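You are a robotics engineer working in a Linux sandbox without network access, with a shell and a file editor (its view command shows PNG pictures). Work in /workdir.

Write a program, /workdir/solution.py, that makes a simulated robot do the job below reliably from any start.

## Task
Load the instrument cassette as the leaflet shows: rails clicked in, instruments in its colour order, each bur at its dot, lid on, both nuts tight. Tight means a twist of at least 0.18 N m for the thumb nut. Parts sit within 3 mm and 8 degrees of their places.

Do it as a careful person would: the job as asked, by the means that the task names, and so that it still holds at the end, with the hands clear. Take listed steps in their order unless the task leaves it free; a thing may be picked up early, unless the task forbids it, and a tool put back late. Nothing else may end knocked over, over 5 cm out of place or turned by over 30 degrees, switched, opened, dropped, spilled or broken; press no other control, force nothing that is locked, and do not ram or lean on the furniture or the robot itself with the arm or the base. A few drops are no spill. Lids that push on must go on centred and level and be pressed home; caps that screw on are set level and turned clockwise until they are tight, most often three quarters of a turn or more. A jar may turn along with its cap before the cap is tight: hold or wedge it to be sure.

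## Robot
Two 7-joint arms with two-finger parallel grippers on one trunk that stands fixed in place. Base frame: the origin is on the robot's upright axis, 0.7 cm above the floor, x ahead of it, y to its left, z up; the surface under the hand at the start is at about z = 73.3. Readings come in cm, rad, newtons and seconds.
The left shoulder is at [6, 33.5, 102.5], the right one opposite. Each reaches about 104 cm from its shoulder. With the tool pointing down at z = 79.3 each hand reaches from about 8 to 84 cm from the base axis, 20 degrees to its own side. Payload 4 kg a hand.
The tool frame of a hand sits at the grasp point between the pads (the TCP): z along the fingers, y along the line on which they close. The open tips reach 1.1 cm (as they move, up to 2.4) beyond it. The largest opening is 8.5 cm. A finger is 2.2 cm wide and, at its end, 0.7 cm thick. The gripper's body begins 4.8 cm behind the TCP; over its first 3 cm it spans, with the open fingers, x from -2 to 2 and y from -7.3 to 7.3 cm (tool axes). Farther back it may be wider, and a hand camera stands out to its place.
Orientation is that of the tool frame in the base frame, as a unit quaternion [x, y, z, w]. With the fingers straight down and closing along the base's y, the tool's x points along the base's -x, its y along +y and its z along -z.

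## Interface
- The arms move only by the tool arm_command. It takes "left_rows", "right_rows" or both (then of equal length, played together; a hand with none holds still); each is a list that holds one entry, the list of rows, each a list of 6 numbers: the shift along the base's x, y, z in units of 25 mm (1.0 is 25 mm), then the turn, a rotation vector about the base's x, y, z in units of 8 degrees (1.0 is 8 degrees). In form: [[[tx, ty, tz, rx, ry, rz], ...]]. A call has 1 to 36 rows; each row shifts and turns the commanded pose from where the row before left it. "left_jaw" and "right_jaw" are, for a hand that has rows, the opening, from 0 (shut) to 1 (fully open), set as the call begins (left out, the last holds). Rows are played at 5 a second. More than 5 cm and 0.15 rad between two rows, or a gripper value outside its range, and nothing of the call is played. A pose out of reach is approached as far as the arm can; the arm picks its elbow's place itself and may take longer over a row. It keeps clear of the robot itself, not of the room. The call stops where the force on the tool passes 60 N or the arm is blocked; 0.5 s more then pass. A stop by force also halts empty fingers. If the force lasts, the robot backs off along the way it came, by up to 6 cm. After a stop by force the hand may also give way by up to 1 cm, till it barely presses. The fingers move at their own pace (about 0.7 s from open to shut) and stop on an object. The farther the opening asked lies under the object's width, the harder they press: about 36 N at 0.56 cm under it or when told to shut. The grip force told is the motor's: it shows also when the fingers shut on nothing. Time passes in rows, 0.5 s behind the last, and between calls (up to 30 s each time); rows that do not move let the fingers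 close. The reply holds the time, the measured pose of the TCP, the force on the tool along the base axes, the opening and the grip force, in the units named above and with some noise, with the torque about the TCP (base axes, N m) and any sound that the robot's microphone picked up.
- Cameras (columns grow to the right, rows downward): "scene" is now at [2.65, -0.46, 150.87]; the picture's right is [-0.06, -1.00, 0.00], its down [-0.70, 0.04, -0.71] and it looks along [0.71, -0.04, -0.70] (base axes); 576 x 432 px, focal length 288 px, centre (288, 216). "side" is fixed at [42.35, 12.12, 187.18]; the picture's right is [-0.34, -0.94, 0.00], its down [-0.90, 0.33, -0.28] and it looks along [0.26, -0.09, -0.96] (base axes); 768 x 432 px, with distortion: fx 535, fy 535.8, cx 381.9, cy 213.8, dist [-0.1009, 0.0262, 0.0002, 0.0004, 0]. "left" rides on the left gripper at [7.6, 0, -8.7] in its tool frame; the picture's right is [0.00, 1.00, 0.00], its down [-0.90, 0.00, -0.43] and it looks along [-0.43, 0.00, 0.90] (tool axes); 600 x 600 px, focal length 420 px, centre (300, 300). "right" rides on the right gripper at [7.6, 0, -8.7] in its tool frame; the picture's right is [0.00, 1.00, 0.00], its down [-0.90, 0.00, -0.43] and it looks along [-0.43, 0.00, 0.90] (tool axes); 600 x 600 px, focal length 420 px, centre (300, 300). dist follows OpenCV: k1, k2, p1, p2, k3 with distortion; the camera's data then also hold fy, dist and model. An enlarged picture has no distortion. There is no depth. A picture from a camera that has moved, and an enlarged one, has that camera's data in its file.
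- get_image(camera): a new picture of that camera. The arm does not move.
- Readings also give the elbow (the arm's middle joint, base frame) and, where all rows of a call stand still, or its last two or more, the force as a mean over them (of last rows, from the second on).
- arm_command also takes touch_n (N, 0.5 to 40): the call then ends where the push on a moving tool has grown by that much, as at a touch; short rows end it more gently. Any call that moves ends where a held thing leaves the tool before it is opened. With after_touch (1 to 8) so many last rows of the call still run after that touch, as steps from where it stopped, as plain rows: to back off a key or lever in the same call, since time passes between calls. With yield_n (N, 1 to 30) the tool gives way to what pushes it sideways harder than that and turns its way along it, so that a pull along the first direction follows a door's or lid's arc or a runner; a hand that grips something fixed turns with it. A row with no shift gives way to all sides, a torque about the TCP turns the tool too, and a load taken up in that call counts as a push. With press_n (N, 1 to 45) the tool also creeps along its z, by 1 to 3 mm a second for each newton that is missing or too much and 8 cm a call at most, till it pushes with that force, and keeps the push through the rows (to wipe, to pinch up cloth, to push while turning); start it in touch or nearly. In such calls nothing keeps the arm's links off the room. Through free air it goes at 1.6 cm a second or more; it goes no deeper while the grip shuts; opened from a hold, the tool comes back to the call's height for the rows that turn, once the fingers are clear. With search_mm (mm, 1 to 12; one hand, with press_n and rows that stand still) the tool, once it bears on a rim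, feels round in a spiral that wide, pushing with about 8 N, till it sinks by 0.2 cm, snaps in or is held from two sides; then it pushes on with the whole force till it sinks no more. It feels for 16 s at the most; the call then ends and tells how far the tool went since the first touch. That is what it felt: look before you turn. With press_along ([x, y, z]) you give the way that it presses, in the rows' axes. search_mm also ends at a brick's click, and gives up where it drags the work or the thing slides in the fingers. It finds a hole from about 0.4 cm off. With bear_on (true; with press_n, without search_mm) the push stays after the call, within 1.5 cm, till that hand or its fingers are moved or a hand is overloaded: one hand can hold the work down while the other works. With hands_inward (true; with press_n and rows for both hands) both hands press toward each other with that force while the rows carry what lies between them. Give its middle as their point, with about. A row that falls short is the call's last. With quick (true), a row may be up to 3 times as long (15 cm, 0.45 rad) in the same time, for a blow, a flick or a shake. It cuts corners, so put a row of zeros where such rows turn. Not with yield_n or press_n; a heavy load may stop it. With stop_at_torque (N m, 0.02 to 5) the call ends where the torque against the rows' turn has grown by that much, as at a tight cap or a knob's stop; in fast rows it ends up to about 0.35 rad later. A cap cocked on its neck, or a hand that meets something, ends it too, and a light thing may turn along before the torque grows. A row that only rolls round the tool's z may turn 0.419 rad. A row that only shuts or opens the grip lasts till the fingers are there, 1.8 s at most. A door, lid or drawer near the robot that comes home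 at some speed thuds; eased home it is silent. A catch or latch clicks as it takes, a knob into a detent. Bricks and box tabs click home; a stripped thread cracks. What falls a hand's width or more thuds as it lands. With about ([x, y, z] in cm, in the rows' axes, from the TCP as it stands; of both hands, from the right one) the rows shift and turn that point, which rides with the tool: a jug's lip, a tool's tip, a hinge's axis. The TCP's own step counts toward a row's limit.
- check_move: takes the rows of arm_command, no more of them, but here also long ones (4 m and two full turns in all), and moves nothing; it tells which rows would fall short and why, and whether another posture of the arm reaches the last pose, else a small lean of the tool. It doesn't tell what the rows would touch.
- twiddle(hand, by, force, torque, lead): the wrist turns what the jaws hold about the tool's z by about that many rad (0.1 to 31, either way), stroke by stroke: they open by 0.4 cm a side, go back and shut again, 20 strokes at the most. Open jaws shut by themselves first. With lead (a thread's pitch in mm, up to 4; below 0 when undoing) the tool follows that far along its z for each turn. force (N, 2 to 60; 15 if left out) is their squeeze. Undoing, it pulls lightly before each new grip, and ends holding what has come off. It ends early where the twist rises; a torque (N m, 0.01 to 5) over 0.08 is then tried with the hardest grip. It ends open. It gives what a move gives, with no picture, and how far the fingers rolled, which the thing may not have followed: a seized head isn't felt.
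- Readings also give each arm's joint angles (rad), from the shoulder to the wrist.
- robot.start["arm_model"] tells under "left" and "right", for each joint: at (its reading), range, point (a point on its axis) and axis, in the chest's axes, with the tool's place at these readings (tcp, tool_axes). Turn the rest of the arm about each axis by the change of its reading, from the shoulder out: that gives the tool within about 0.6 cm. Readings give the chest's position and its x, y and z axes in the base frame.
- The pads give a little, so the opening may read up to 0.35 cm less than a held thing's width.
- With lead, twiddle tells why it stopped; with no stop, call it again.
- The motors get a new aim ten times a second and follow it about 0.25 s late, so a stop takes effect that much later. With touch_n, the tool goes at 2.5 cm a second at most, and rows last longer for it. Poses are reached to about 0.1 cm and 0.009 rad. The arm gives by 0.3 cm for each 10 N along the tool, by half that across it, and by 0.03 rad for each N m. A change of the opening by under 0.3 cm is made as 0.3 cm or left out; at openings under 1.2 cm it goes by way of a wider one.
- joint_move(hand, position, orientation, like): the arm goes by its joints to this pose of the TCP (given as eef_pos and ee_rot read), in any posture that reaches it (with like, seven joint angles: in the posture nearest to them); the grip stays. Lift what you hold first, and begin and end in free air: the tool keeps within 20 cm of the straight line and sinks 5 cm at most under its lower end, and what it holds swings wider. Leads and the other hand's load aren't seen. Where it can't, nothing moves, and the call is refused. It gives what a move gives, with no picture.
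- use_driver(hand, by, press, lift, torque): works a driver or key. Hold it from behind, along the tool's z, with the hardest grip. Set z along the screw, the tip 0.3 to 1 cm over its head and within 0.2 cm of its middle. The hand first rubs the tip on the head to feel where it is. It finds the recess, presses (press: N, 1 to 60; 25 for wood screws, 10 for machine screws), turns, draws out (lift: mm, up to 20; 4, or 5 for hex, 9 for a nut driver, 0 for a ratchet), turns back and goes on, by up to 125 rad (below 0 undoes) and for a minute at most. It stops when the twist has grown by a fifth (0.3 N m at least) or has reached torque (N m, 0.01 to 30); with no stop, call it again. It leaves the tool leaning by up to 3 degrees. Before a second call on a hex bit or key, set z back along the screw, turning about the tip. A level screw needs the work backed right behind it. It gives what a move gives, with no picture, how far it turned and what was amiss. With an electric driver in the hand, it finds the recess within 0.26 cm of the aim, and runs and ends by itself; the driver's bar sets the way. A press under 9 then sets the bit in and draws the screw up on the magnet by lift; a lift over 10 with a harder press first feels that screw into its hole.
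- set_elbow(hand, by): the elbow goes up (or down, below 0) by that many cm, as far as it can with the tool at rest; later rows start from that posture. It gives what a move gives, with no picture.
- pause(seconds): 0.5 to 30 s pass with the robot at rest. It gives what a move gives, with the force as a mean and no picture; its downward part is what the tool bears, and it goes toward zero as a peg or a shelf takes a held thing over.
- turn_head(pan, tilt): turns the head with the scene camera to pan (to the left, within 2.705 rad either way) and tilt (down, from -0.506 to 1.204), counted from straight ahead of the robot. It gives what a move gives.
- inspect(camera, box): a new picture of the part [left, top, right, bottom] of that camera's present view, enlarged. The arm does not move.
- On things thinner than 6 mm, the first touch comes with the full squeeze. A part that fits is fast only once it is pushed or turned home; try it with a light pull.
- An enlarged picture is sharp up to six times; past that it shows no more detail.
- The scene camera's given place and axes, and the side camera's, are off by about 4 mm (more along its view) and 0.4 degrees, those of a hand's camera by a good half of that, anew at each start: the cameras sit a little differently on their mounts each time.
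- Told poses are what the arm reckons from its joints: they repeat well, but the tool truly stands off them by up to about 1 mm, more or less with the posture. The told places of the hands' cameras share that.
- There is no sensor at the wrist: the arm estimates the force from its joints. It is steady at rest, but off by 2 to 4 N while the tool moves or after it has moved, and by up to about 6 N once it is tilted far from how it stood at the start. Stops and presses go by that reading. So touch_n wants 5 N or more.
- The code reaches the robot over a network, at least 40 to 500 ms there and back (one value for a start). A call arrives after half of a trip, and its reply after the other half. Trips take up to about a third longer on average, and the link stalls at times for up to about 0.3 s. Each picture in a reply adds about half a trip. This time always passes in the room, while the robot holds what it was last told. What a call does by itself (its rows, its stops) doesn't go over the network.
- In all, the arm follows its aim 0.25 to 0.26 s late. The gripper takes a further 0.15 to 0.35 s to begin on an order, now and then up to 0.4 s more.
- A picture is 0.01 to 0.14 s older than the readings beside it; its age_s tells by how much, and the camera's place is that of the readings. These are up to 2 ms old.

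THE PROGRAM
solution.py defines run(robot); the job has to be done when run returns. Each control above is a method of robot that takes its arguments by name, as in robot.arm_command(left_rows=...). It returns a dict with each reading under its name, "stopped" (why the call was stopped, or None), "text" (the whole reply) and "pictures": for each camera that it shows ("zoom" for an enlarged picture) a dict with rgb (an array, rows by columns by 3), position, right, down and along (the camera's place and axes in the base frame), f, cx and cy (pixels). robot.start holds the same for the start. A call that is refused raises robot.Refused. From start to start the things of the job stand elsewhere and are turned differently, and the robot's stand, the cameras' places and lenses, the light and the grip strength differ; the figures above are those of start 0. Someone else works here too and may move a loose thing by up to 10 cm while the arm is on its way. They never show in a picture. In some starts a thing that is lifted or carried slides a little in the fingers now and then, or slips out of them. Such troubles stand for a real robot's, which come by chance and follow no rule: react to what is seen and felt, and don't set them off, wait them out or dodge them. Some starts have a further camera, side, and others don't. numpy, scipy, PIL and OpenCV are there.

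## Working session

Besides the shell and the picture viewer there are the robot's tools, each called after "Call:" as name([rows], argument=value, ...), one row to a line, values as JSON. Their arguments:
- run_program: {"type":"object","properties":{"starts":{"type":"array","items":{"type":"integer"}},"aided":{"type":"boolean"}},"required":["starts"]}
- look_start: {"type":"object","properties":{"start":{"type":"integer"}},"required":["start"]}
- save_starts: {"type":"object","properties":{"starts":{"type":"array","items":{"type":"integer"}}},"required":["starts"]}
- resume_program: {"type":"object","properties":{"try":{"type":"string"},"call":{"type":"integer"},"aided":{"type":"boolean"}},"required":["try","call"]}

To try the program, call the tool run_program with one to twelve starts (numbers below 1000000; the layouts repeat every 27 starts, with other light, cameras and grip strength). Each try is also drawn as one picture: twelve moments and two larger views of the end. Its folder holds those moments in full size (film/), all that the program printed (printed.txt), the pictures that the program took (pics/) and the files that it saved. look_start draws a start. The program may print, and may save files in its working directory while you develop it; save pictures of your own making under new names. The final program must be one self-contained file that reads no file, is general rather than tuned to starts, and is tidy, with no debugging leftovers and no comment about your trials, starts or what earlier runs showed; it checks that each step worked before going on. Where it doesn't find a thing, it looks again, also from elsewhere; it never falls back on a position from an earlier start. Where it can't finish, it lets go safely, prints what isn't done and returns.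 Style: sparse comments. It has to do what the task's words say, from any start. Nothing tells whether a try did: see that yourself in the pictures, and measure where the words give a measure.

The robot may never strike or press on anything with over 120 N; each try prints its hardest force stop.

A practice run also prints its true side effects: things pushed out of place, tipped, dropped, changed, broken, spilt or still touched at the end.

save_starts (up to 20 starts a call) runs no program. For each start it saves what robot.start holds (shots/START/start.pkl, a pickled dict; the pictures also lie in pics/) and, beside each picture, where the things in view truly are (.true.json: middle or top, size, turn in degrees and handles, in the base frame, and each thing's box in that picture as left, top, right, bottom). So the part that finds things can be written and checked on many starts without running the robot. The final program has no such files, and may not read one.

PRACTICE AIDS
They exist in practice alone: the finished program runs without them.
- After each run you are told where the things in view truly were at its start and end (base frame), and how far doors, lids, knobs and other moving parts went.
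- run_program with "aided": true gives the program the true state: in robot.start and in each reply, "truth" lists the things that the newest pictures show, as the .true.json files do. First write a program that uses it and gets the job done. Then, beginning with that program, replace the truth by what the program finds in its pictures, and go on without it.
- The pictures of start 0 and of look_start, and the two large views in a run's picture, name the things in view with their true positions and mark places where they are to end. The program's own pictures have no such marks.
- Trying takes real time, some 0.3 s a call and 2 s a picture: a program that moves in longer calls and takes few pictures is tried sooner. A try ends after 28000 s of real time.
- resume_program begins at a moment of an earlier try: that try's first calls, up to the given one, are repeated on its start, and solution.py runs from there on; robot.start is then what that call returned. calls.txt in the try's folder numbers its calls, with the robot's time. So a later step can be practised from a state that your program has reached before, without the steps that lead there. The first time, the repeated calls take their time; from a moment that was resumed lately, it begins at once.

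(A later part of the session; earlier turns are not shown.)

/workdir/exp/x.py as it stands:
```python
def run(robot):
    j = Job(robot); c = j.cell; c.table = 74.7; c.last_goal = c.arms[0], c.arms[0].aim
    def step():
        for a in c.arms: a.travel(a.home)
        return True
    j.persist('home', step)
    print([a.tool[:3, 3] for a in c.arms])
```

Call:
run_program(starts=[216,217,218,219,221,222,224,225,213,214,215,205], aided=true)

```text
start 216: the program ran to its end; ended at 1467 s after 942 calls; force stops 0; side effects: none; picture: runs/049_start216/film.png
truly, at the start (base frame, cm): instrument cassette middle [67.0, 2.4, 75.5], turned -99.0 degrees; tapered bur middle [76.6, -24.4, 75.0], turned 36.0 degrees; diamond bur middle [77.2, -46.1, 74.2], turned 73.0 degrees; ceramic bur middle [75.1, -36.7, 74.9], turned -53.0 degrees; coarse sanding bur middle [79.4, -27.2, 76.3], turned -97.0 degrees; fine sanding bur middle [80.5, -18.8, 76.3], turned -97.0 degrees; polishing bur middle [76.1, -30.8, 75.0], turned -137.0 degrees; bur block middle [62.7, -40.6, 75.3], turned -158.0 degrees; blunt probe middle [65.5, -24.0, 75.7], turned -97.0 degrees; small curette middle [73.4, -25.0, 75.7], turned -97.0 degrees; groove file middle [57.6, -23.0, 75.7], turned -97.0 degrees; edge lifter middle [69.5, -24.5, 75.7], turned -97.0 degrees; packing spatula middle [61.5, -23.5, 75.7], turned -97.0 degrees; cassette lid middle [78.6, 34.8, 77.1], turned -97.0 degrees; silicone rail middle [63.2, 40.3, 75.4], turned -7.0 degrees; silicone rail middle [68.0, 39.7, 75.4], turned -7.0 degrees
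truly, at the end (base frame, cm): instrument cassette middle [67.0, 2.4, 75.5], turned -99.0 degrees; diamond bur middle [77.2, -46.1, 74.2], turned 73.0 degrees; bur block middle [72.7, 1.1, 75.0], turned -99.0 degrees; blunt probe middle [65.5, -24.0, 75.7], turned -97.0 degrees; small curette middle [73.4, -25.0, 75.7], turned -97.0 degrees; groove file middle [18.1, 1.6, 5.1], turned 86.0 degrees; edge lifter middle [67.6, 2.3, 75.4], turned -99.0 degrees; packing spatula middle [69.8, 1.9, 75.4], turned -99.0 degrees; cassette lid middle [78.6, 34.8, 77.1], turned -97.0 degrees; silicone rail middle [65.9, 6.6, 75.1], turned 81.0 degrees; silicone rail middle [64.7, -1.3, 75.1], turned -99.0 degrees; thumb nut middle [61.5, 26.9, 76.5], turned 173.0 degrees; thumb nut middle [66.5, 26.2, 76.5], turned 173.0 degrees
bur block: the right arm was stopped
green instrument: the right arm was stopped
green instrument: the green instrument is not in sight
green instrument: the green instrument is not in sight
green instrument: the green instrument is not in sight
green instrument: the green instrument is not in sight
green instrument: the green instrument is not in sight
green instrument: the green instrument is not in sight
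green instrument: the green instrument is not in sight
green instrument: the green instrument is not in sight
green instrument: the green instrument is not in sight
green instrument: the green instrument is not in sight
green instrument: the green instrument is not in sight
green instrument: the green instrument is not in sight
green instrument: the green instrument is not in sight
green instrument: the green instrument is not in sight
Gave up: no success with the green instrument.
Not done: green instrument, yellow instrument, red instrument, grey bur, gold bur, white bur, brown bur, pink bur, black bur, lid, left nut, right nut.

start 217: the program ran to its end; ended at 1334 s after 730 calls; force stops 0; side effects: none; picture: runs/049_start217/film.png
truly, at the start (base frame, cm): instrument cassette middle [61.2, 10.3, 76.6], turned -78.0 degrees; tapered bur middle [72.5, -17.9, 76.1], turned -166.0 degrees; diamond bur middle [73.7, -35.1, 77.3], turned -92.0 degrees; ceramic bur middle [77.8, -27.8, 75.1], turned 33.0 degrees; coarse sanding bur middle [74.2, -22.5, 77.3], turned -92.0 degrees; bur block middle [62.3, -38.6, 76.2], turned 148.0 degrees; blunt probe middle [60.0, -20.6, 76.8], turned -92.0 degrees; small curette middle [68.0, -20.8, 76.8], turned -92.0 degrees; groove file middle [52.0, -20.3, 76.8], turned -92.0 degrees; edge lifter middle [64.0, -20.7, 76.8], turned -92.0 degrees; packing spatula middle [56.0, -20.4, 76.8], turned -92.0 degrees; cassette lid middle [70.8, 40.4, 78.1], turned -93.0 degrees; silicone rail middle [55.0, 44.6, 76.5], turned -3.0 degrees; silicone rail middle [59.8, 44.4, 76.5], turned -3.0 degrees; thumb nut middle [54.4, 31.1, 77.6], turned 177.0 degrees; thumb nut middle [59.3, 30.9, 77.6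], turned 177.0 degrees
truly, at the end (base frame, cm): instrument cassette middle [61.2, 10.3, 76.6], turned -79.0 degrees; tapered bur middle [65.9, 16.6, 77.3], turned -64.0 degrees; ceramic bur middle [66.6, 12.6, 77.3], turned 177.0 degrees; coarse sanding bur middle [67.2, 10.5, 77.3], turned -13.0 degrees; bur block middle [67.0, 11.1, 76.0], turned -79.0 degrees; blunt probe middle [55.1, 9.0, 76.5], turned -78.0 degrees; small curette middle [57.4, 9.5, 76.5], turned -79.0 degrees; groove file middle [59.5, 9.9, 76.5], turned -79.0 degrees; edge lifter middle [61.8, 10.5, 76.5], turned -79.0 degrees; packing spatula middle [63.9, 10.9, 76.5], turned -79.0 degrees; cassette lid middle [61.3, 10.3, 79.1], turned -79.0 degrees; silicone rail middle [58.8, 13.9, 76.2], turned 101.0 degrees; silicone rail middle [60.3, 6.0, 76.2], turned -79.0 degrees; thumb nut middle [63.6, -1.6, 78.9], turned -44.0 degrees; thumb nut middle [58.8, 22.1, 78.9], turned -160.0 degrees; cassette left board middle [65.6, 40.6, 75.7], turned -93.0 degrees
bur block: the right arm was stopped
left nut: holds 0.47 N m
right nut: holds 0.38 N m
The cassette is loaded and closed.

start 218: the program ran to its end; ended at 1527 s after 761 calls; force stops 0; side effects: none; picture: runs/049_start218/film.png
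truly, at the start (base frame, cm): instrument cassette middle [53.9, 2.6, 75.7], turned -88.0 degrees; tapered bur middle [76.6, -21.2, 74.4], turned 19.0 degrees; diamond bur middle [71.5, -41.6, 75.2], turned 177.0 degrees; ceramic bur middle [70.1, -34.7, 75.0], turned 44.0 degrees; coarse sanding bur middle [71.1, -27.4, 75.3], turned 180.0 degrees; fine sanding bur middle [73.5, -20.3, 76.4], turned -90.0 degrees; polishing bur middle [75.9, -31.8, 75.2], turned -150.0 degrees; bur block middle [61.3, -44.6, 75.4], turned 38.0 degrees; blunt probe middle [59.3, -27.5, 75.9], turned -90.0 degrees; small curette middle [67.3, -27.4, 75.9], turned -90.0 degrees; groove file middle [51.3, -27.5, 75.9], turned -90.0 degrees; edge lifter middle [63.3, -27.4, 75.9], turned -90.0 degrees; packing spatula middle [55.3, -27.5, 75.9], turned -90.0 degrees; cassette lid middle [67.0, 33.5, 77.2], turned -90.0 degrees; silicone rail middle [46.6, 38.6, 75.1], turned -179.0 degrees; silicone rail middle [55.8, 36.9, 75.6], turned 0.0 degrees
truly, at the end (base frame, cm): instrument cassette middle [53.9, 2.6, 75.7], turned -87.0 degrees; tapered bur middle [59.5, 8.1, 76.4], turned -56.0 degrees; diamond bur middle [59.7, 6.0, 76.4], turned 129.0 degrees; ceramic bur middle [59.6, 4.0, 76.4], turned -152.0 degrees; coarse sanding bur middle [59.7, 1.9, 76.4], turned 93.0 degrees; fine sanding bur middle [59.8, -0.3, 76.4], turned 85.0 degrees; polishing bur middle [60.0, -2.4, 76.4], turned 129.0 degrees; bur block middle [59.7, 2.5, 75.1], turned -87.0 degrees; blunt probe middle [47.8, 2.3, 75.6], turned -87.0 degrees; small curette middle [50.0, 2.5, 75.6], turned -87.0 degrees; groove file middle [52.2, 2.6, 75.6], turned -87.0 degrees; edge lifter middle [54.5, 2.6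, 75.6], turned -87.0 degrees; packing spatula middle [56.8, 2.8, 75.6], turned -87.0 degrees; cassette lid middle [54.0, 2.6, 78.2], turned -87.0 degrees; silicone rail middle [52.1, 6.5, 75.3], turned 93.0 degrees; silicone rail middle [52.4, -1.5, 75.3], turned -87.0 degrees
white bur: the white bur has slid in the fingers
left nut: holds 0.43 N m
right nut: holds 0.42 N m
The cassette is loaded and closed.

start 219: the program ran to its end; ended at 1594 s after 775 calls; force stops 0; side effects: none; picture: runs/049_start219/film.png
truly, at the start (base frame, cm): instrument cassette middle [57.2, -2.7, 76.1], turned -101.0 degrees; tapered bur middle [75.3, -30.2, 75.0], turned 39.0 degrees; ceramic bur middle [68.1, -47.4, 75.5], turned 91.0 degrees; coarse sanding bur middle [69.9, -34.4, 75.8], turned -173.0 degrees; fine sanding bur middle [69.4, -27.3, 75.7], turned -7.0 degrees; polishing bur middle [68.2, -41.2, 75.6], turned -124.0 degrees; bur block middle [57.1, -48.4, 75.9], turned 9.0 degrees; blunt probe middle [57.9, -35.4, 76.3], turned -90.0 degrees; small curette middle [65.9, -35.4, 76.3], turned -90.0 degrees; groove file middle [49.9, -35.3, 76.3], turned -90.0 degrees; edge lifter middle [61.9, -35.4, 76.3], turned -90.0 degrees; packing spatula middle [53.9, -35.3, 76.3], turned -90.0 degrees; cassette lid middle [69.3, 28.1, 77.7], turned -89.0 degrees; silicone rail middle [53.2, 31.3, 76.0], turned 1.0 degrees; silicone rail middle [56.3, 33.7, 75.7], turned -6.0 degrees; thumb nut middle [53.4, 17.9, 77.1], turned -179.0 degrees
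truly, at the end (base frame, cm): instrument cassette middle [57.3, -2.8, 76.1], turned -101.0 degrees; coarse sanding bur middle [62.7, -4.9, 76.9], turned 170.0 degrees; bur block middle [62.9, -4.2, 75.6], turned -101.0 degrees; blunt probe middle [51.2, -1.6, 76.1], turned -101.0 degrees; small curette middle [53.4, -2.0, 76.1], turned -101.0 degrees; groove file middle [55.6, -2.5, 76.1], turned -101.0 degrees; edge lifter middle [57.8, -2.9, 76.1], turned -101.0 degrees; packing spatula middle [60.0, -3.3, 76.1], turned -101.0 degrees; cassette lid middle [57.3, -2.9, 78.7], turned -101.0 degrees; silicone rail middle [56.3, 1.5, 75.8], turned 79.0 degrees; silicone rail middle [54.8, -6.4, 75.8], turned 79.0 degrees; thumb nut middle [55.0, -14.7, 78.4], turned -124.0 degrees; thumb nut middle [59.5, 9.1, 78.4], turned 23.0 degrees; cassette right board middle [60.7, -39.0, 75.3], turned -91.0 degrees; cassette left board middle [64.0, 28.0, 75.2], turned -89.0 degrees
white bur: the right arm was stopped
left nut: holds 0.41 N m
right nut: holds 0.26 N m
The cassette is loaded and closed.

start 221: the program ran to its end; ended at 1442 s after 769 calls; force stops 0; side effects: none; picture: runs/049_start221/film.png
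truly, at the start (base frame, cm): instrument cassette middle [62.8, -0.3, 74.9], turned -110.0 degrees; tapered bur middle [71.9, -27.4, 74.4], turned 169.0 degrees; diamond bur middle [72.2, -44.5, 75.6], turned -100.0 degrees; ceramic bur middle [74.7, -39.9, 74.2], turned 8.0 degrees; coarse sanding bur middle [71.3, -32.2, 74.5], turned 48.0 degrees; fine sanding bur middle [71.9, -23.1, 74.4], turned -36.0 degrees; polishing bur middle [71.7, -36.7, 74.4], turned -25.0 degrees; bur block middle [58.1, -41.9, 74.6], turned -10.0 degrees; blunt probe middle [60.5, -28.3, 75.1], turned -100.0 degrees; small curette middle [68.4, -29.6, 75.1], turned -100.0 degrees; groove file middle [52.6, -27.0, 75.1], turned -100.0 degrees; edge lifter middle [64.4, -29.0, 75.1], turned -100.0 degrees; packing spatula middle [56.5, -27.6, 75.1], turned -100.0 degrees; cassette lid middle [73.6, 30.3, 76.4], turned -98.0 degrees; silicone rail middle [52.4, 34.2, 74.2], turned 172.0 degrees; silicone rail middle [63.0, 35.3, 74.8], turned -8.0 degrees
truly, at the end (base frame, cm): instrument cassette middle [62.8, -0.3, 74.9], turned -110.0 degrees; tapered bur middle [70.1, 2.7, 75.6], turned 124.0 degrees; ceramic bur middle [68.7, -1.3, 75.6], turned -162.0 degrees; coarse sanding bur middle [68.0, -3.4, 75.7], turned 121.0 degrees; fine sanding bur middle [67.3, -5.3, 75.6], turned 106.0 degrees; polishing bur middle [66.6, -7.2, 75.7], turned -71.0 degrees; bur block middle [68.2, -2.6, 74.3], turned -110.0 degrees; blunt probe middle [57.0, 1.8, 74.8], turned -110.0 degrees; small curette middle [59.1, 1.0, 74.8], turned -110.0 degrees; groove file middle [61.3, 0.2, 74.8], turned -110.0 degrees; edge lifter middle [63.4, -0.5, 74.8], turned -110.0 degrees; packing spatula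 middle [65.5, -1.2, 74.8], turned -110.0 degrees; cassette lid middle [62.9, -0.4, 77.4], turned -110.0 degrees; silicone rail middle [62.6, 4.0, 74.5], turned 70.0 degrees; silicone rail middle [59.9, -3.5, 74.5], turned -110.0 degrees; thumb nut middle [67.0, 11.1, 77.2], turned -7.0 degrees
bur block: the right arm was stopped
gold bur: the gold bur has slid in the fingers
left nut: holds 0.35 N m
right nut: holds 0.45 N m
The cassette is loaded and closed.

start 222: the program ran to its end; ended at 1598 s after 790 calls; force stops 0; side effects: none; picture: runs/049_start222/film.png
truly, at the start (base frame, cm): instrument cassette middle [56.8, 16.4, 75.5], turned -62.0 degrees; tapered bur middle [69.8, -10.4, 75.0], turned -153.0 degrees; diamond bur middle [82.3, -28.7, 74.2], turned 1.0 degrees; ceramic bur middle [70.3, -23.4, 74.9], turned 168.0 degrees; coarse sanding bur middle [69.5, -14.6, 75.2], turned -7.0 degrees; fine sanding bur middle [75.0, -5.5, 74.5], turned 89.0 degrees; polishing bur middle [72.9, -19.5, 76.3], turned -87.0 degrees; bur block middle [59.0, -28.5, 75.3], turned 3.0 degrees; blunt probe middle [58.4, -14.7, 75.7], turned -87.0 degrees; small curette middle [66.4, -14.3, 75.7], turned -87.0 degrees; groove file middle [50.4, -15.2, 75.7], turned -87.0 degrees; edge lifter middle [62.4, -14.5, 75.7], turned -87.0 degrees; packing spatula middle [54.4, -14.9, 75.7], turned -87.0 degrees; cassette lid middle [62.9, 48.0, 77.1], turned -85.0 degrees; silicone rail middle [41.7, 55.0, 74.9], turned 147.0 degrees; silicone rail middle [51.5, 50.6, 75.4], turned 5.0 degrees
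truly, at the end (base frame, cm): instrument cassette middle [56.8, 16.4, 75.5], turned -62.0 degrees; tapered bur middle [59.5, 23.7, 76.3], turned -112.0 degrees; diamond bur middle [60.5, 22.0, 76.3], turned -155.0 degrees; ceramic bur middle [61.4, 20.1, 76.3], turned -146.0 degrees; coarse sanding bur middle [62.5, 18.2, 76.3], turned 37.0 degrees; fine sanding bur middle [63.4, 16.4, 76.3], turned -178.0 degrees; bur block middle [62.2, 18.7, 75.0], turned -62.0 degrees; blunt probe middle [51.3, 13.5, 75.4], turned -62.0 degrees; small curette middle [53.3, 14.5, 75.4], turned -62.0 degrees; groove file middle [55.3, 15.5, 75.4], turned -62.0 degrees; edge lifter middle [57.3, 16.6, 75.4], turned -62.0 degrees; packing spatula middle [59.3, 17.6, 75.4], turned -62.0 degrees; cassette lid middle [56.9, 16.3, 78.1], turned -62.0 degrees; silicone rail middle [53.4, 19.1, 75.1], turned 118.0 degrees; silicone rail middle [57.2, 12.0, 75.1], turned 118.0 degrees; thumb nut middle [62.5, 5.7, 77.8], turned -60.0 degrees
grey bur: the grey bur is no longer where it was
left nut: holds 0.34 N m
right nut: holds 0.30 N m
The cassette is loaded and closed.

start 224: the program ran to its end; ended at 1333 s after 747 calls; force stops 0; side effects: none; picture: runs/049_start224/film.png
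truly, at the start (base frame, cm): instrument cassette middle [53.4, -8.6, 75.4], turned -105.0 degrees; tapered bur middle [70.0, -33.4, 74.9], turned 2.0 degrees; diamond bur middle [68.7, -47.4, 74.9], turned -4.0 degrees; ceramic bur middle [72.3, -45.9, 76.2], turned -91.0 degrees; coarse sanding bur middle [74.2, -39.3, 75.1], turned 175.0 degrees; fine sanding bur middle [74.7, -30.1, 75.0], turned 0.0 degrees; polishing bur middle [72.4, -41.7, 76.2], turned -91.0 degrees; bur block middle [56.5, -53.0, 75.1], turned 142.0 degrees; blunt probe middle [58.3, -35.9, 75.6], turned -91.0 degrees; small curette middle [66.3, -36.0, 75.6], turned -91.0 degrees; groove file middle [50.3, -35.8, 75.6], turned -91.0 degrees; edge lifter middle [62.3, -36.0, 75.6], turned -91.0 degrees; packing spatula middle [54.3, -35.9, 75.6], turned -91.0 degrees; cassette lid middle [67.6, 22.0, 77.0], turned -95.0 degrees; silicone rail middle [43.6, 36.1, 74.2], turned -16.0 degrees; silicone rail middle [56.8, 26.4, 75.3], turned -5.0 degrees
truly, at the end (base frame, cm): instrument cassette middle [53.5, -8.6, 75.4], turned -105.0 degrees; tapered bur middle [60.4, -5.2, 76.2], turned 75.0 degrees; diamond bur middle [59.9, -7.2, 76.2], turned 114.0 degrees; ceramic bur middle [59.4, -9.2, 76.2], turned 15.0 degrees; coarse sanding bur middle [58.8, -11.1, 76.2], turned 126.0 degrees; fine sanding bur middle [58.3, -13.2, 76.2], turned -142.0 degrees; polishing bur middle [57.6, -15.2, 76.2], turned 89.0 degrees; bur block middle [59.0, -10.6, 74.9], turned -105.0 degrees; blunt probe middle [47.5, -7.1, 75.3], turned -105.0 degrees; small curette middle [49.7, -7.8, 75.3], turned -105.0 degrees; groove file middle [51.9, -8.1, 75.3], turned -105.0 degrees; edge lifter middle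 [54.0, -8.8, 75.3], turned -105.0 degrees; packing spatula middle [56.2, -9.3, 75.3], turned -105.0 degrees; cassette lid middle [53.5, -8.8, 78.0], turned -105.0 degrees; silicone rail middle [52.9, -4.3, 75.0], turned 75.0 degrees; silicone rail middle [50.8, -12.1, 75.0], turned -105.0 degrees
left rail: the left arm was stopped
left nut: holds 0.28 N m
right nut: holds 0.27 N m
The cassette is loaded and closed.

start 225: the program ran to its end; ended at 1488 s after 709 calls; force stops 0; side effects: none; picture: runs/049_start225/film.png
truly, at the start (base frame, cm): instrument cassette middle [53.7, -4.6, 75.7], turned -92.0 degrees; tapered bur middle [69.1, -28.3, 75.2], turned 24.0 degrees; diamond bur middle [74.0, -50.0, 75.2], turned 180.0 degrees; ceramic bur middle [66.0, -44.5, 75.1], turned 42.0 degrees; coarse sanding bur middle [72.2, -34.2, 76.5], turned -92.0 degrees; fine sanding bur middle [69.8, -24.6, 75.3], turned -35.0 degrees; polishing bur middle [67.4, -33.8, 75.2], turned 17.0 degrees; bur block middle [57.5, -46.2, 75.5], turned -2.0 degrees; blunt probe middle [58.0, -32.4, 75.9], turned -92.0 degrees; small curette middle [66.0, -32.6, 75.9], turned -92.0 degrees; groove file middle [50.0, -32.2, 75.9], turned -92.0 degrees; edge lifter middle [62.0, -32.5, 75.9], turned -92.0 degrees; packing spatula middle [54.0, -32.3, 75.9], turned -92.0 degrees; cassette lid middle [67.1, 25.3, 77.3], turned -94.0 degrees; silicone rail middle [48.6, 34.9, 75.2], turned -146.0 degrees; silicone rail middle [56.2, 29.5, 75.6], turned -4.0 degrees
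truly, at the end (base frame, cm): instrument cassette middle [53.7, -4.6, 75.7], turned -92.0 degrees; tapered bur middle [59.8, 0.3, 76.5], turned 110.0 degrees; diamond bur middle [59.7, -1.7, 76.5], turned 123.0 degrees; ceramic bur middle [59.5, -3.8, 76.5], turned 136.0 degrees; coarse sanding bur middle [59.5, -5.9, 76.5], turned -129.0 degrees; fine sanding bur middle [59.4, -8.0, 76.5], turned 142.0 degrees; polishing bur middle [59.3, -10.1, 76.5], turned -93.0 degrees; bur block middle [59.5, -5.2, 75.2], turned -92.0 degrees; blunt probe middle [47.5, -4.4, 75.6], turned -92.0 degrees; small curette middle [49.8, -4.5, 75.6], turned -92.0 degrees; groove file middle [52.0, -4.5, 75.6], turned -92.0 degrees; edge lifter middle [54.2, -4.6, 75.6], turned -92.0 degrees; packing spatula middle [56.5, -4.7, 75.6], turned -92.0 degrees; cassette lid middle [53.8, -4.7, 78.3], turned -92.0 degrees; silicone rail middle [52.2, -0.6, 75.3], turned 88.0 degrees; silicone rail middle [51.8, -8.6, 75.3], turned -92.0 degrees
left nut: holds 0.35 N m
right nut: holds 0.40 N m
The cassette is loaded and closed.

start 213: the program ran to its end; ended at 1722 s after 806 calls; force stops 0; side effects: none; picture: runs/049_start213/film.png
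truly, at the start (base frame, cm): instrument cassette middle [63.1, 11.4, 75.6], turned -93.0 degrees; tapered bur middle [75.5, -17.2, 76.3], turned -96.0 degrees; diamond bur middle [70.8, -39.7, 74.3], turned -99.0 degrees; ceramic bur middle [72.4, -30.4, 74.9], turned -177.0 degrees; coarse sanding bur middle [77.7, -22.8, 74.7], turned 94.0 degrees; fine sanding bur middle [78.5, -12.2, 75.1], turned -149.0 degrees; polishing bur middle [70.7, -26.6, 75.1], turned 135.0 degrees; bur block middle [59.5, -32.3, 75.3], turned -6.0 degrees; blunt probe middle [61.0, -18.6, 75.8], turned -96.0 degrees; small curette middle [69.0, -19.4, 75.8], turned -96.0 degrees; groove file middle [53.1, -17.7, 75.8], turned -96.0 degrees; edge lifter middle [65.0, -19.0, 75.8], turned -96.0 degrees; packing spatula middle [57.1, -18.1, 75.8], turned -96.0 degrees; cassette lid middle [74.0, 40.7, 77.1], turned -102.0 degrees; silicone rail middle [57.7, 53.2, 75.2], turned 165.0 degrees; silicone rail middle [63.7, 46.4, 75.5], turned -12.0 degrees
truly, at the end (base frame, cm): instrument cassette middle [63.1, 11.3, 75.6], turned -93.0 degrees; coarse sanding bur middle [69.0, 10.0, 76.4], turned 178.0 degrees; bur block middle [68.9, 10.6, 75.0], turned -93.0 degrees; blunt probe middle [56.9, 11.8, 75.5], turned -93.0 degrees; small curette middle [59.2, 11.6, 75.5], turned -93.0 degrees; groove file middle [61.4, 11.5, 75.5], turned -93.0 degrees; edge lifter middle [63.7, 11.4, 75.5], turned -93.0 degrees; packing spatula middle [65.9, 11.2, 75.5], turned -93.0 degrees; cassette lid middle [63.2, 11.2, 78.1], turned -93.0 degrees; silicone rail middle [61.6, 15.4, 75.2], turned 87.0 degrees; silicone rail middle [61.2, 7.4, 75.2], turned -93.0 degrees; thumb nut middle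 [62.5, -0.7, 77.9], turned -46.0 degrees; thumb nut middle [63.7, 23.4, 77.9], turned -101.0 degrees; cassette left board middle [68.9, 41.8, 74.7], turned -102.0 degrees
bur block: the right arm was stopped
green instrument: the left arm does not reach there
left nut: holds 0.35 N m
right nut: holds 0.52 N m
The cassette is loaded and closed.

start 214: the program ran to its end; ended at 1465 s after 788 calls; force stops 0; side effects: none; picture: runs/049_start214/film.png
truly, at the start (base frame, cm): instrument cassette middle [65.2, 1.0, 75.7], turned -80.0 degrees; tapered bur middle [80.0, -26.7, 76.5], turned -91.0 degrees; diamond bur middle [74.7, -45.8, 75.2], turned -80.0 degrees; ceramic bur middle [78.0, -41.3, 75.1], turned 179.0 degrees; coarse sanding bur middle [77.7, -30.9, 75.4], turned 169.0 degrees; fine sanding bur middle [77.9, -22.7, 75.3], turned -171.0 degrees; polishing bur middle [79.9, -35.1, 76.5], turned -91.0 degrees; bur block middle [65.4, -43.0, 75.5], turned -1.0 degrees; blunt probe middle [65.8, -29.2, 75.9], turned -91.0 degrees; small curette middle [73.8, -29.4, 75.9], turned -91.0 degrees; groove file middle [57.8, -29.1, 75.9], turned -91.0 degrees; edge lifter middle [69.8, -29.3, 75.9], turned -91.0 degrees; packing spatula middle [61.8, -29.1, 75.9], turned -91.0 degrees; cassette lid middle [72.8, 31.5, 77.3], turned -90.0 degrees; silicone rail middle [52.0, 35.2, 74.5], turned 5.0 degrees; silicone rail middle [61.6, 34.9, 75.6], turned 0.0 degrees
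truly, at the end (base frame, cm): instrument cassette middle [65.3, 1.0, 75.7], turned -80.0 degrees; diamond bur middle [70.4, 5.0, 76.5], turned 122.0 degrees; ceramic bur middle [70.8, 2.9, 76.5], turned -57.0 degrees; coarse sanding bur middle [71.1, 1.0, 76.5], turned 91.0 degrees; fine sanding bur middle [71.5, -1.2, 76.5], turned 73.0 degrees; bur block middle [71.0, 1.6, 75.2], turned -80.0 degrees; blunt probe middle [59.2, -0.1, 75.6], turned -80.0 degrees; small curette middle [61.4, 0.4, 75.6], turned -80.0 degrees; groove file middle [63.6, 0.7, 75.6], turned -80.0 degrees; edge lifter middle [65.8, 1.1, 75.6], turned -80.0 degrees; packing spatula middle [68.0, 1.5, 75.6], turned -80.0 degrees; cassette lid middle [65.3, 0.9, 78.3], turned -80.0 degrees; silicone rail middle [62.9, 4.6, 75.3], turned -80.0 degrees; silicone rail middle [64.3, -3.2, 75.3], turned -80.0 degrees; thumb nut middle [67.3, -10.9, 78.0], turned -178.0 degrees; thumb nut middle [63.2, 12.9, 78.0], turned 49.0 degrees
right rail: the left arm was stopped
left nut: holds 0.35 N m
right nut: holds 0.30 N m
The cassette is loaded and closed.

start 215: the program ran to its end; ended at 1763 s after 808 calls; force stops 0; side effects: none; picture: runs/049_start215/film.png
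truly, at the start (base frame, cm): instrument cassette middle [58.5, -3.4, 75.1], turned -93.0 degrees; tapered bur middle [73.0, -25.8, 74.9], turned -154.0 degrees; diamond bur middle [76.8, -44.6, 74.1], turned 49.0 degrees; ceramic bur middle [67.7, -40.6, 74.5], turned 45.0 degrees; coarse sanding bur middle [74.9, -32.1, 75.9], turned -94.0 degrees; fine sanding bur middle [75.5, -23.8, 75.9], turned -94.0 degrees; polishing bur middle [71.0, -37.8, 74.6], turned -50.0 degrees; bur block middle [59.7, -43.4, 74.9], turned -4.0 degrees; blunt probe middle [60.9, -29.7, 75.3], turned -94.0 degrees; small curette middle [68.8, -30.3, 75.3], turned -94.0 degrees; groove file middle [52.9, -29.1, 75.3], turned -94.0 degrees; edge lifter middle [64.9, -30.0, 75.3], turned -94.0 degrees; packing spatula middle [56.9, -29.4, 75.3], turned -94.0 degrees; cassette lid middle [73.1, 27.8, 76.7], turned -101.0 degrees; silicone rail middle [56.7, 40.0, 74.7], turned 177.0 degrees; silicone rail middle [63.1, 38.5, 74.7], turned 157.0 degrees
truly, at the end (base frame, cm): instrument cassette middle [58.4, -3.5, 75.1], turned -93.0 degrees; tapered bur middle [64.6, 1.4, 75.9], turned -116.0 degrees; ceramic bur middle [64.3, -2.8, 75.9], turned 126.0 degrees; coarse sanding bur middle [64.1, -4.9, 75.9], turned -135.0 degrees; polishing bur middle [64.0, -9.1, 75.9], turned 140.0 degrees; bur block middle [64.3, -4.2, 74.6], turned -93.0 degrees; blunt probe middle [52.3, -3.1, 75.0], turned -93.0 degrees; small curette middle [54.5, -3.2, 75.0], turned -93.0 degrees; groove file middle [56.8, -3.4, 75.0], turned -93.0 degrees; edge lifter middle [59.0, -3.6, 75.0], turned -93.0 degrees; packing spatula middle [61.3, -3.5, 75.0], turned -93.0 degrees; cassette lid middle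 [58.5, -3.6, 77.7], turned -93.0 degrees; silicone rail middle [57.0, 0.6, 74.7], turned 87.0 degrees; silicone rail middle [56.5, -7.4, 74.7], turned 87.0 degrees; thumb nut middle [59.1, 8.6, 77.4], turned -150.0 degrees; thumb nut middle [57.8, -15.6, 77.4], turned 120.0 degrees
right rail: the left arm was stopped
grey bur: the right arm does not reach there
grey bur: the right arm does not reach there
left nut: the left arm was stopped
left nut: holds 0.42 N m
right nut: holds 0.29 N m
The cassette is loaded and closed.

start 205: the program ran to its end; ended at 1345 s after 761 calls; force stops 0; side effects: none; picture: runs/049_start205/film.png
truly, at the start (base frame, cm): instrument cassette middle [57.3, 7.1, 76.8], turned -92.0 degrees; tapered bur middle [79.2, -18.6, 75.5], turned 174.0 degrees; diamond bur middle [81.2, -34.6, 75.5], turned -176.0 degrees; ceramic bur middle [74.8, -32.3, 76.2], turned -163.0 degrees; coarse sanding bur middle [76.1, -22.6, 77.6], turned -87.0 degrees; fine sanding bur middle [75.4, -10.6, 75.8], turned -146.0 degrees; polishing bur middle [80.4, -25.5, 75.5], turned 38.0 degrees; bur block middle [62.4, -35.7, 76.5], turned 3.0 degrees; blunt probe middle [61.8, -21.9, 77.0], turned -87.0 degrees; small curette middle [69.8, -21.5, 77.0], turned -87.0 degrees; groove file middle [53.8, -22.2, 77.0], turned -87.0 degrees; edge lifter middle [65.8, -21.7, 77.0], turned -87.0 degrees; packing spatula middle [57.8, -22.1, 77.0], turned -87.0 degrees; cassette lid middle [67.3, 38.7, 78.3], turned -92.0 degrees; silicone rail middle [46.4, 49.0, 76.1], turned 178.0 degrees; silicone rail middle [55.5, 46.4, 76.4], turned 1.0 degrees
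truly, at the end (base frame, cm): instrument cassette middle [57.3, 7.1, 76.8], turned -92.0 degrees; tapered bur middle [63.4, 12.2, 77.5], turned 93.0 degrees; diamond bur middle [63.3, 10.1, 77.5], turned -56.0 degrees; ceramic bur middle [63.2, 8.0, 77.5], turned -21.0 degrees; coarse sanding bur middle [63.1, 5.8, 77.6], turned -36.0 degrees; fine sanding bur middle [63.1, 3.8, 77.5], turned 142.0 degrees; polishing bur middle [63.1, 1.6, 77.6], turned -1.0 degrees; bur block middle [63.1, 6.5, 76.2], turned -92.0 degrees; blunt probe middle [51.1, 7.4, 76.7], turned -92.0 degrees; small curette middle [53.4, 7.3, 76.7], turned -92.0 degrees; groove file middle [55.7, 7.2, 76.7], turned -92.0 degrees; edge lifter middle [57.9, 7.1, 76.7], turned -92.0 degrees; packing spatula middle [60.1, 7.0, 76.7], turned -92.0 degrees; cassette lid middle [57.4, 7.0, 79.3], turned -92.0 degrees; silicone rail middle [55.8, 11.2, 76.4], turned 88.0 degrees; silicone rail middle [55.5, 3.2, 76.4], turned 88.0 degrees
left nut: holds 0.35 N m
right nut: holds 0.47 N m
The cassette is loaded and closed.
```

```bash
cd /workdir; ls; ls runs/049_start216 | head -20; wc -l src/*; grep -n -i "stopped\|setback\|green" runs/049_start216/printed.txt | head -40
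```

```text
build.sh
exp
pics
runs
shots
solution.py
src
start0
tmp
calls.txt
film
film.png
fits.pkl
log.pkl
out.txt
pics
printed.txt
solution.py
  133 src/a_geometry.py
   87 src/b_shapes.py
  316 src/c_vision.py
  273 src/d_arm.py
  222 src/e_parts.py
  401 src/f_cell.py
  154 src/g_plan.py
  353 src/h_job.py
 1939 total
1:bur block: the right arm was stopped
2:green instrument: the right arm was stopped
3:green instrument: the green instrument is not in sight
4:green instrument: the green instrument is not in sight
5:green instrument: the green instrument is not in sight
6:green instrument: the green instrument is not in sight
7:green instrument: the green instrument is not in sight
8:green instrument: the green instrument is not in sight
9:green instrument: the green instrument is not in sight
10:green instrument: the green instrument is not in sight
11:green instrument: the green instrument is not in sight
12:green instrument: the green instrument is not in sight
13:green instrument: the green instrument is not in sight
14:green instrument: the green instrument is not in sight
15:green instrument: the green instrument is not in sight
16:green instrument: the green instrument is not in sight
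17:Gave up: no success with the green instrument.
18:Not done: green instrument, yellow instrument, red instrument, grey bur, gold bur, white bur, brown bur, pink bur, black bur, lid, left nut, right nut.
```

```bash
cd /workdir; cat tmp/rv.py; cat tmp/lg.sh; cat build.sh
```

```text
# helpers on a run's recorded fits:  R=Run('011_start1'); R.view(id); R.show([fit numbers]); R.truth(call)
import sys,pickle,glob,os,json,time
sys.path.insert(0,'/workdir/tmp')
from dv import load,mont,stack
for f in sorted(glob.glob('/workdir/src/[a-z]_*.py')): exec(open(f).read())
np.set_printoptions(precision=2, suppress=True, linewidth=200)
import warnings; warnings.filterwarnings('ignore', 'Gimbal')
def vec(T): return None if T is None else np.r_[T[:3,3],Rotation.from_matrix(T[:3,:3]).as_euler('xyz',degrees=True)].round(2)
def draw(view,items,blockers=(),crop=None,zoom=.6,dot=1):
    im=np.uint8(np.clip(view.rgb*180,0,255))[:,:,::-1].copy()
    for (shape,pose),col in zip(items,[(0,0,255),(0,255,0),(255,0,0)]*20):
        X,n,c=view.outline(shape,pose,blockers)
        for u in view.project(X): cv2.circle(im,tuple(np.int32(u.round())),dot,col,-1)
    if crop:
        shape,pose=items[0]; u=view.project(apply(pose,shape.points)); c=(u.max(0)+u.min(0))/2; r=min(np.ptp(u,axis=0).max()*zoom+10,max(im.shape)/2)
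        im=cv2.resize(cv2.getRectSubPix(im,(int(2*r),)*2,tuple(map(float,c))),(crop,crop),interpolation=cv2.INTER_AREA)
    return im
NAMES={'grey bur':'tapered bur','gold bur':'diamond bur','white bur':'ceramic bur','brown bur':'coarse sanding bur','pink bur':'fine sanding bur','black bur':'polishing bur','lid':'cassette lid','bur block':'bur block','red instrument':'blunt probe','yellow instrument':'small curette','green instrument':'groove file','purple instrument':'edge lifter','orange instrument':'packing spatula'}
def unpack(bl): return [(Shape(*p),T) for p,T in bl]
class Run:
    def __init__(s,name):
        s.dir=f'/workdir/runs/{name}'; s.L=pickle.load(open(s.dir+'/log.pkl','rb')); s.F=pickle.load(open(s.dir+'/fits.pkl','rb'))
        s.calls=[l for l in s.L if l[1] in('inspect','get_image')]
        fs=sorted(glob.glob(s.dir+'/pics/*.png'),key=lambda f:int(os.path.basename(f).split('_')[0]))
        s.files=fs[len(fs)-len(s.calls):]
        s.meta={}
        for f in s.F:
            for v in f['views']: s.meta.setdefault(v['id'],v)
    def view(s,i):
        m=i if isinstance(i,dict) else s.meta.get(i)
        if m is None:
            cam=s.calls[i][2]['camera']; j=min((j for j in s.meta if s.calls[j][2]['camera']==cam and j>4),key=lambda j:j)
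            js=[j for j in s.meta if s.calls[j][2]['camera']==cam]; j=js[min(3,len(js)-1)]
            v0=View(load(s.files[j]),s.meta[j]['white']); v=View(load(s.files[i]),s.meta[j]['white'])
            v.pose=v.pose@inv(v0.pose)@s.meta[j]['pose']; st=s.calls[i][4]
            v.blockers=[(gripper(st[h+'_gripper_width']),frame(Rotation.from_quat(st[h+'_ee_rot']),st[h+'_eef_pos'])) for h in('left','right')]
            return v
        v=View(load(s.files[m['id']]),m['white'],unpack(m['blockers'])); v.pose=m['pose']; return v
    def args(s,n):
        f=s.F[n]; return dict(shape=Shape(*f['shape']),pose=f['pose'],views=[s.view(v) for v in f['views']],spread=f['spread'],axes=f['axes'],blockers=unpack(f['blockers']))
    def ims(s,n,size=400,zoom=.6,start=True):
        a=s.args(n); return [draw(v,[(a['shape'],s.F[n]['out'][0])]+[(a['shape'],a['pose'])]*start,a['blockers'],size,zoom) for v in a['views']]
    def raw(s,i,size=400): return cv2.resize(cv2.imread(s.files[i]),(size,size),interpolation=cv2.INTER_AREA)
    def truth(s,call=10**9):
        T={}
        for l in s.L:
            if l[0]>call: break
            N={}
            if l[1] in('inspect','get_image'):
                for x in l[4].get('truth') or []: N.setdefault(x['name'],[]).append(x)
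            T.update(N)
        return T
def story(name,thing):
    R=Run(name); last=None
    for l in R.calls:
        s=str([(t['centre'],t['yaw'],t['tilt']) for t in l[4].get('truth') or [] if t['name']==thing])
        if s!=last and s!='[]': print(' ',l[0],s); last=s
def pics(R,a,b): return [i for i,l in enumerate(R.calls) if a<=l[0]<=b]
def takes(R,a,b): return [n for n,f in enumerate(R.F) if a<=f['call']<=b and f.get('spread')==(.2,.2,.03,0,0,1.5)]
def stub(R,call):
    """a Cell as after the survey"""
    class Rb: start=R.L[call-1][4]
    c=Cell(Rb); c.surveyed=True
    c.cassette.pose=levelled([f for f in R.F if f.get('grid')==FLOOR and f['out'] is not None and f['call']<=call][-1]['out']); c.table=c.cassette.pose[2,3]
    W=[f for f in R.F if 'shape' in f and f['shape'][0][0]=='wood' and f['call']<=call]
    c.boards[0].pose=[f for f in W if len(f['shape'])==1][0]['out'][0]; c.boards[1].pose=[f for f in W if len(f['shape'])>1][-1]['out'][0]
    return c
#!/bin/sh
# tmp/lg.sh run from to [width] [lines]: compact log
grep -v '~fit' runs/$1/out.txt | awk -v a="#$2 " -v n=$2 -v m=$3 'match($0,/^ *#[0-9]+ /){k=substr($0,index($0,"#")+1)+0; if(k>=n)p=1; if(k>m)exit} p{print}' | sed 's/  */ /g; s/the force on the tool changed by as much.*/TOUCH/; s/; the commanded pose.*//; s/stopped in row/STOP/; s/ *$//' | grep -v 'views_of\|free_hands' | uniq | cut -c1-${4:-170} | head -${5:-70}
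#!/bin/sh
# ./build.sh            -> dev build of the real run();  ./build.sh exp/x.py -> dev build with experiment's run();  ./build.sh final
cd /workdir
if [ "$1" = final ]; then cat src/[a-z]_*.py > solution.py
else (cat src/[a-z]_*.py exp/dev.py $1; echo; echo 'run = guarded(run)') > solution.py; fi
python3 -c "compile(open('solution.py').read(),'solution.py','exec')"
cd /tmp && mkdir -p lint && cp /workdir/solution.py lint/ && cd lint && python3 /workdir/tmp/lint.py; [ -f out.txt ] && cat out.txt && rm out.txt; true
```

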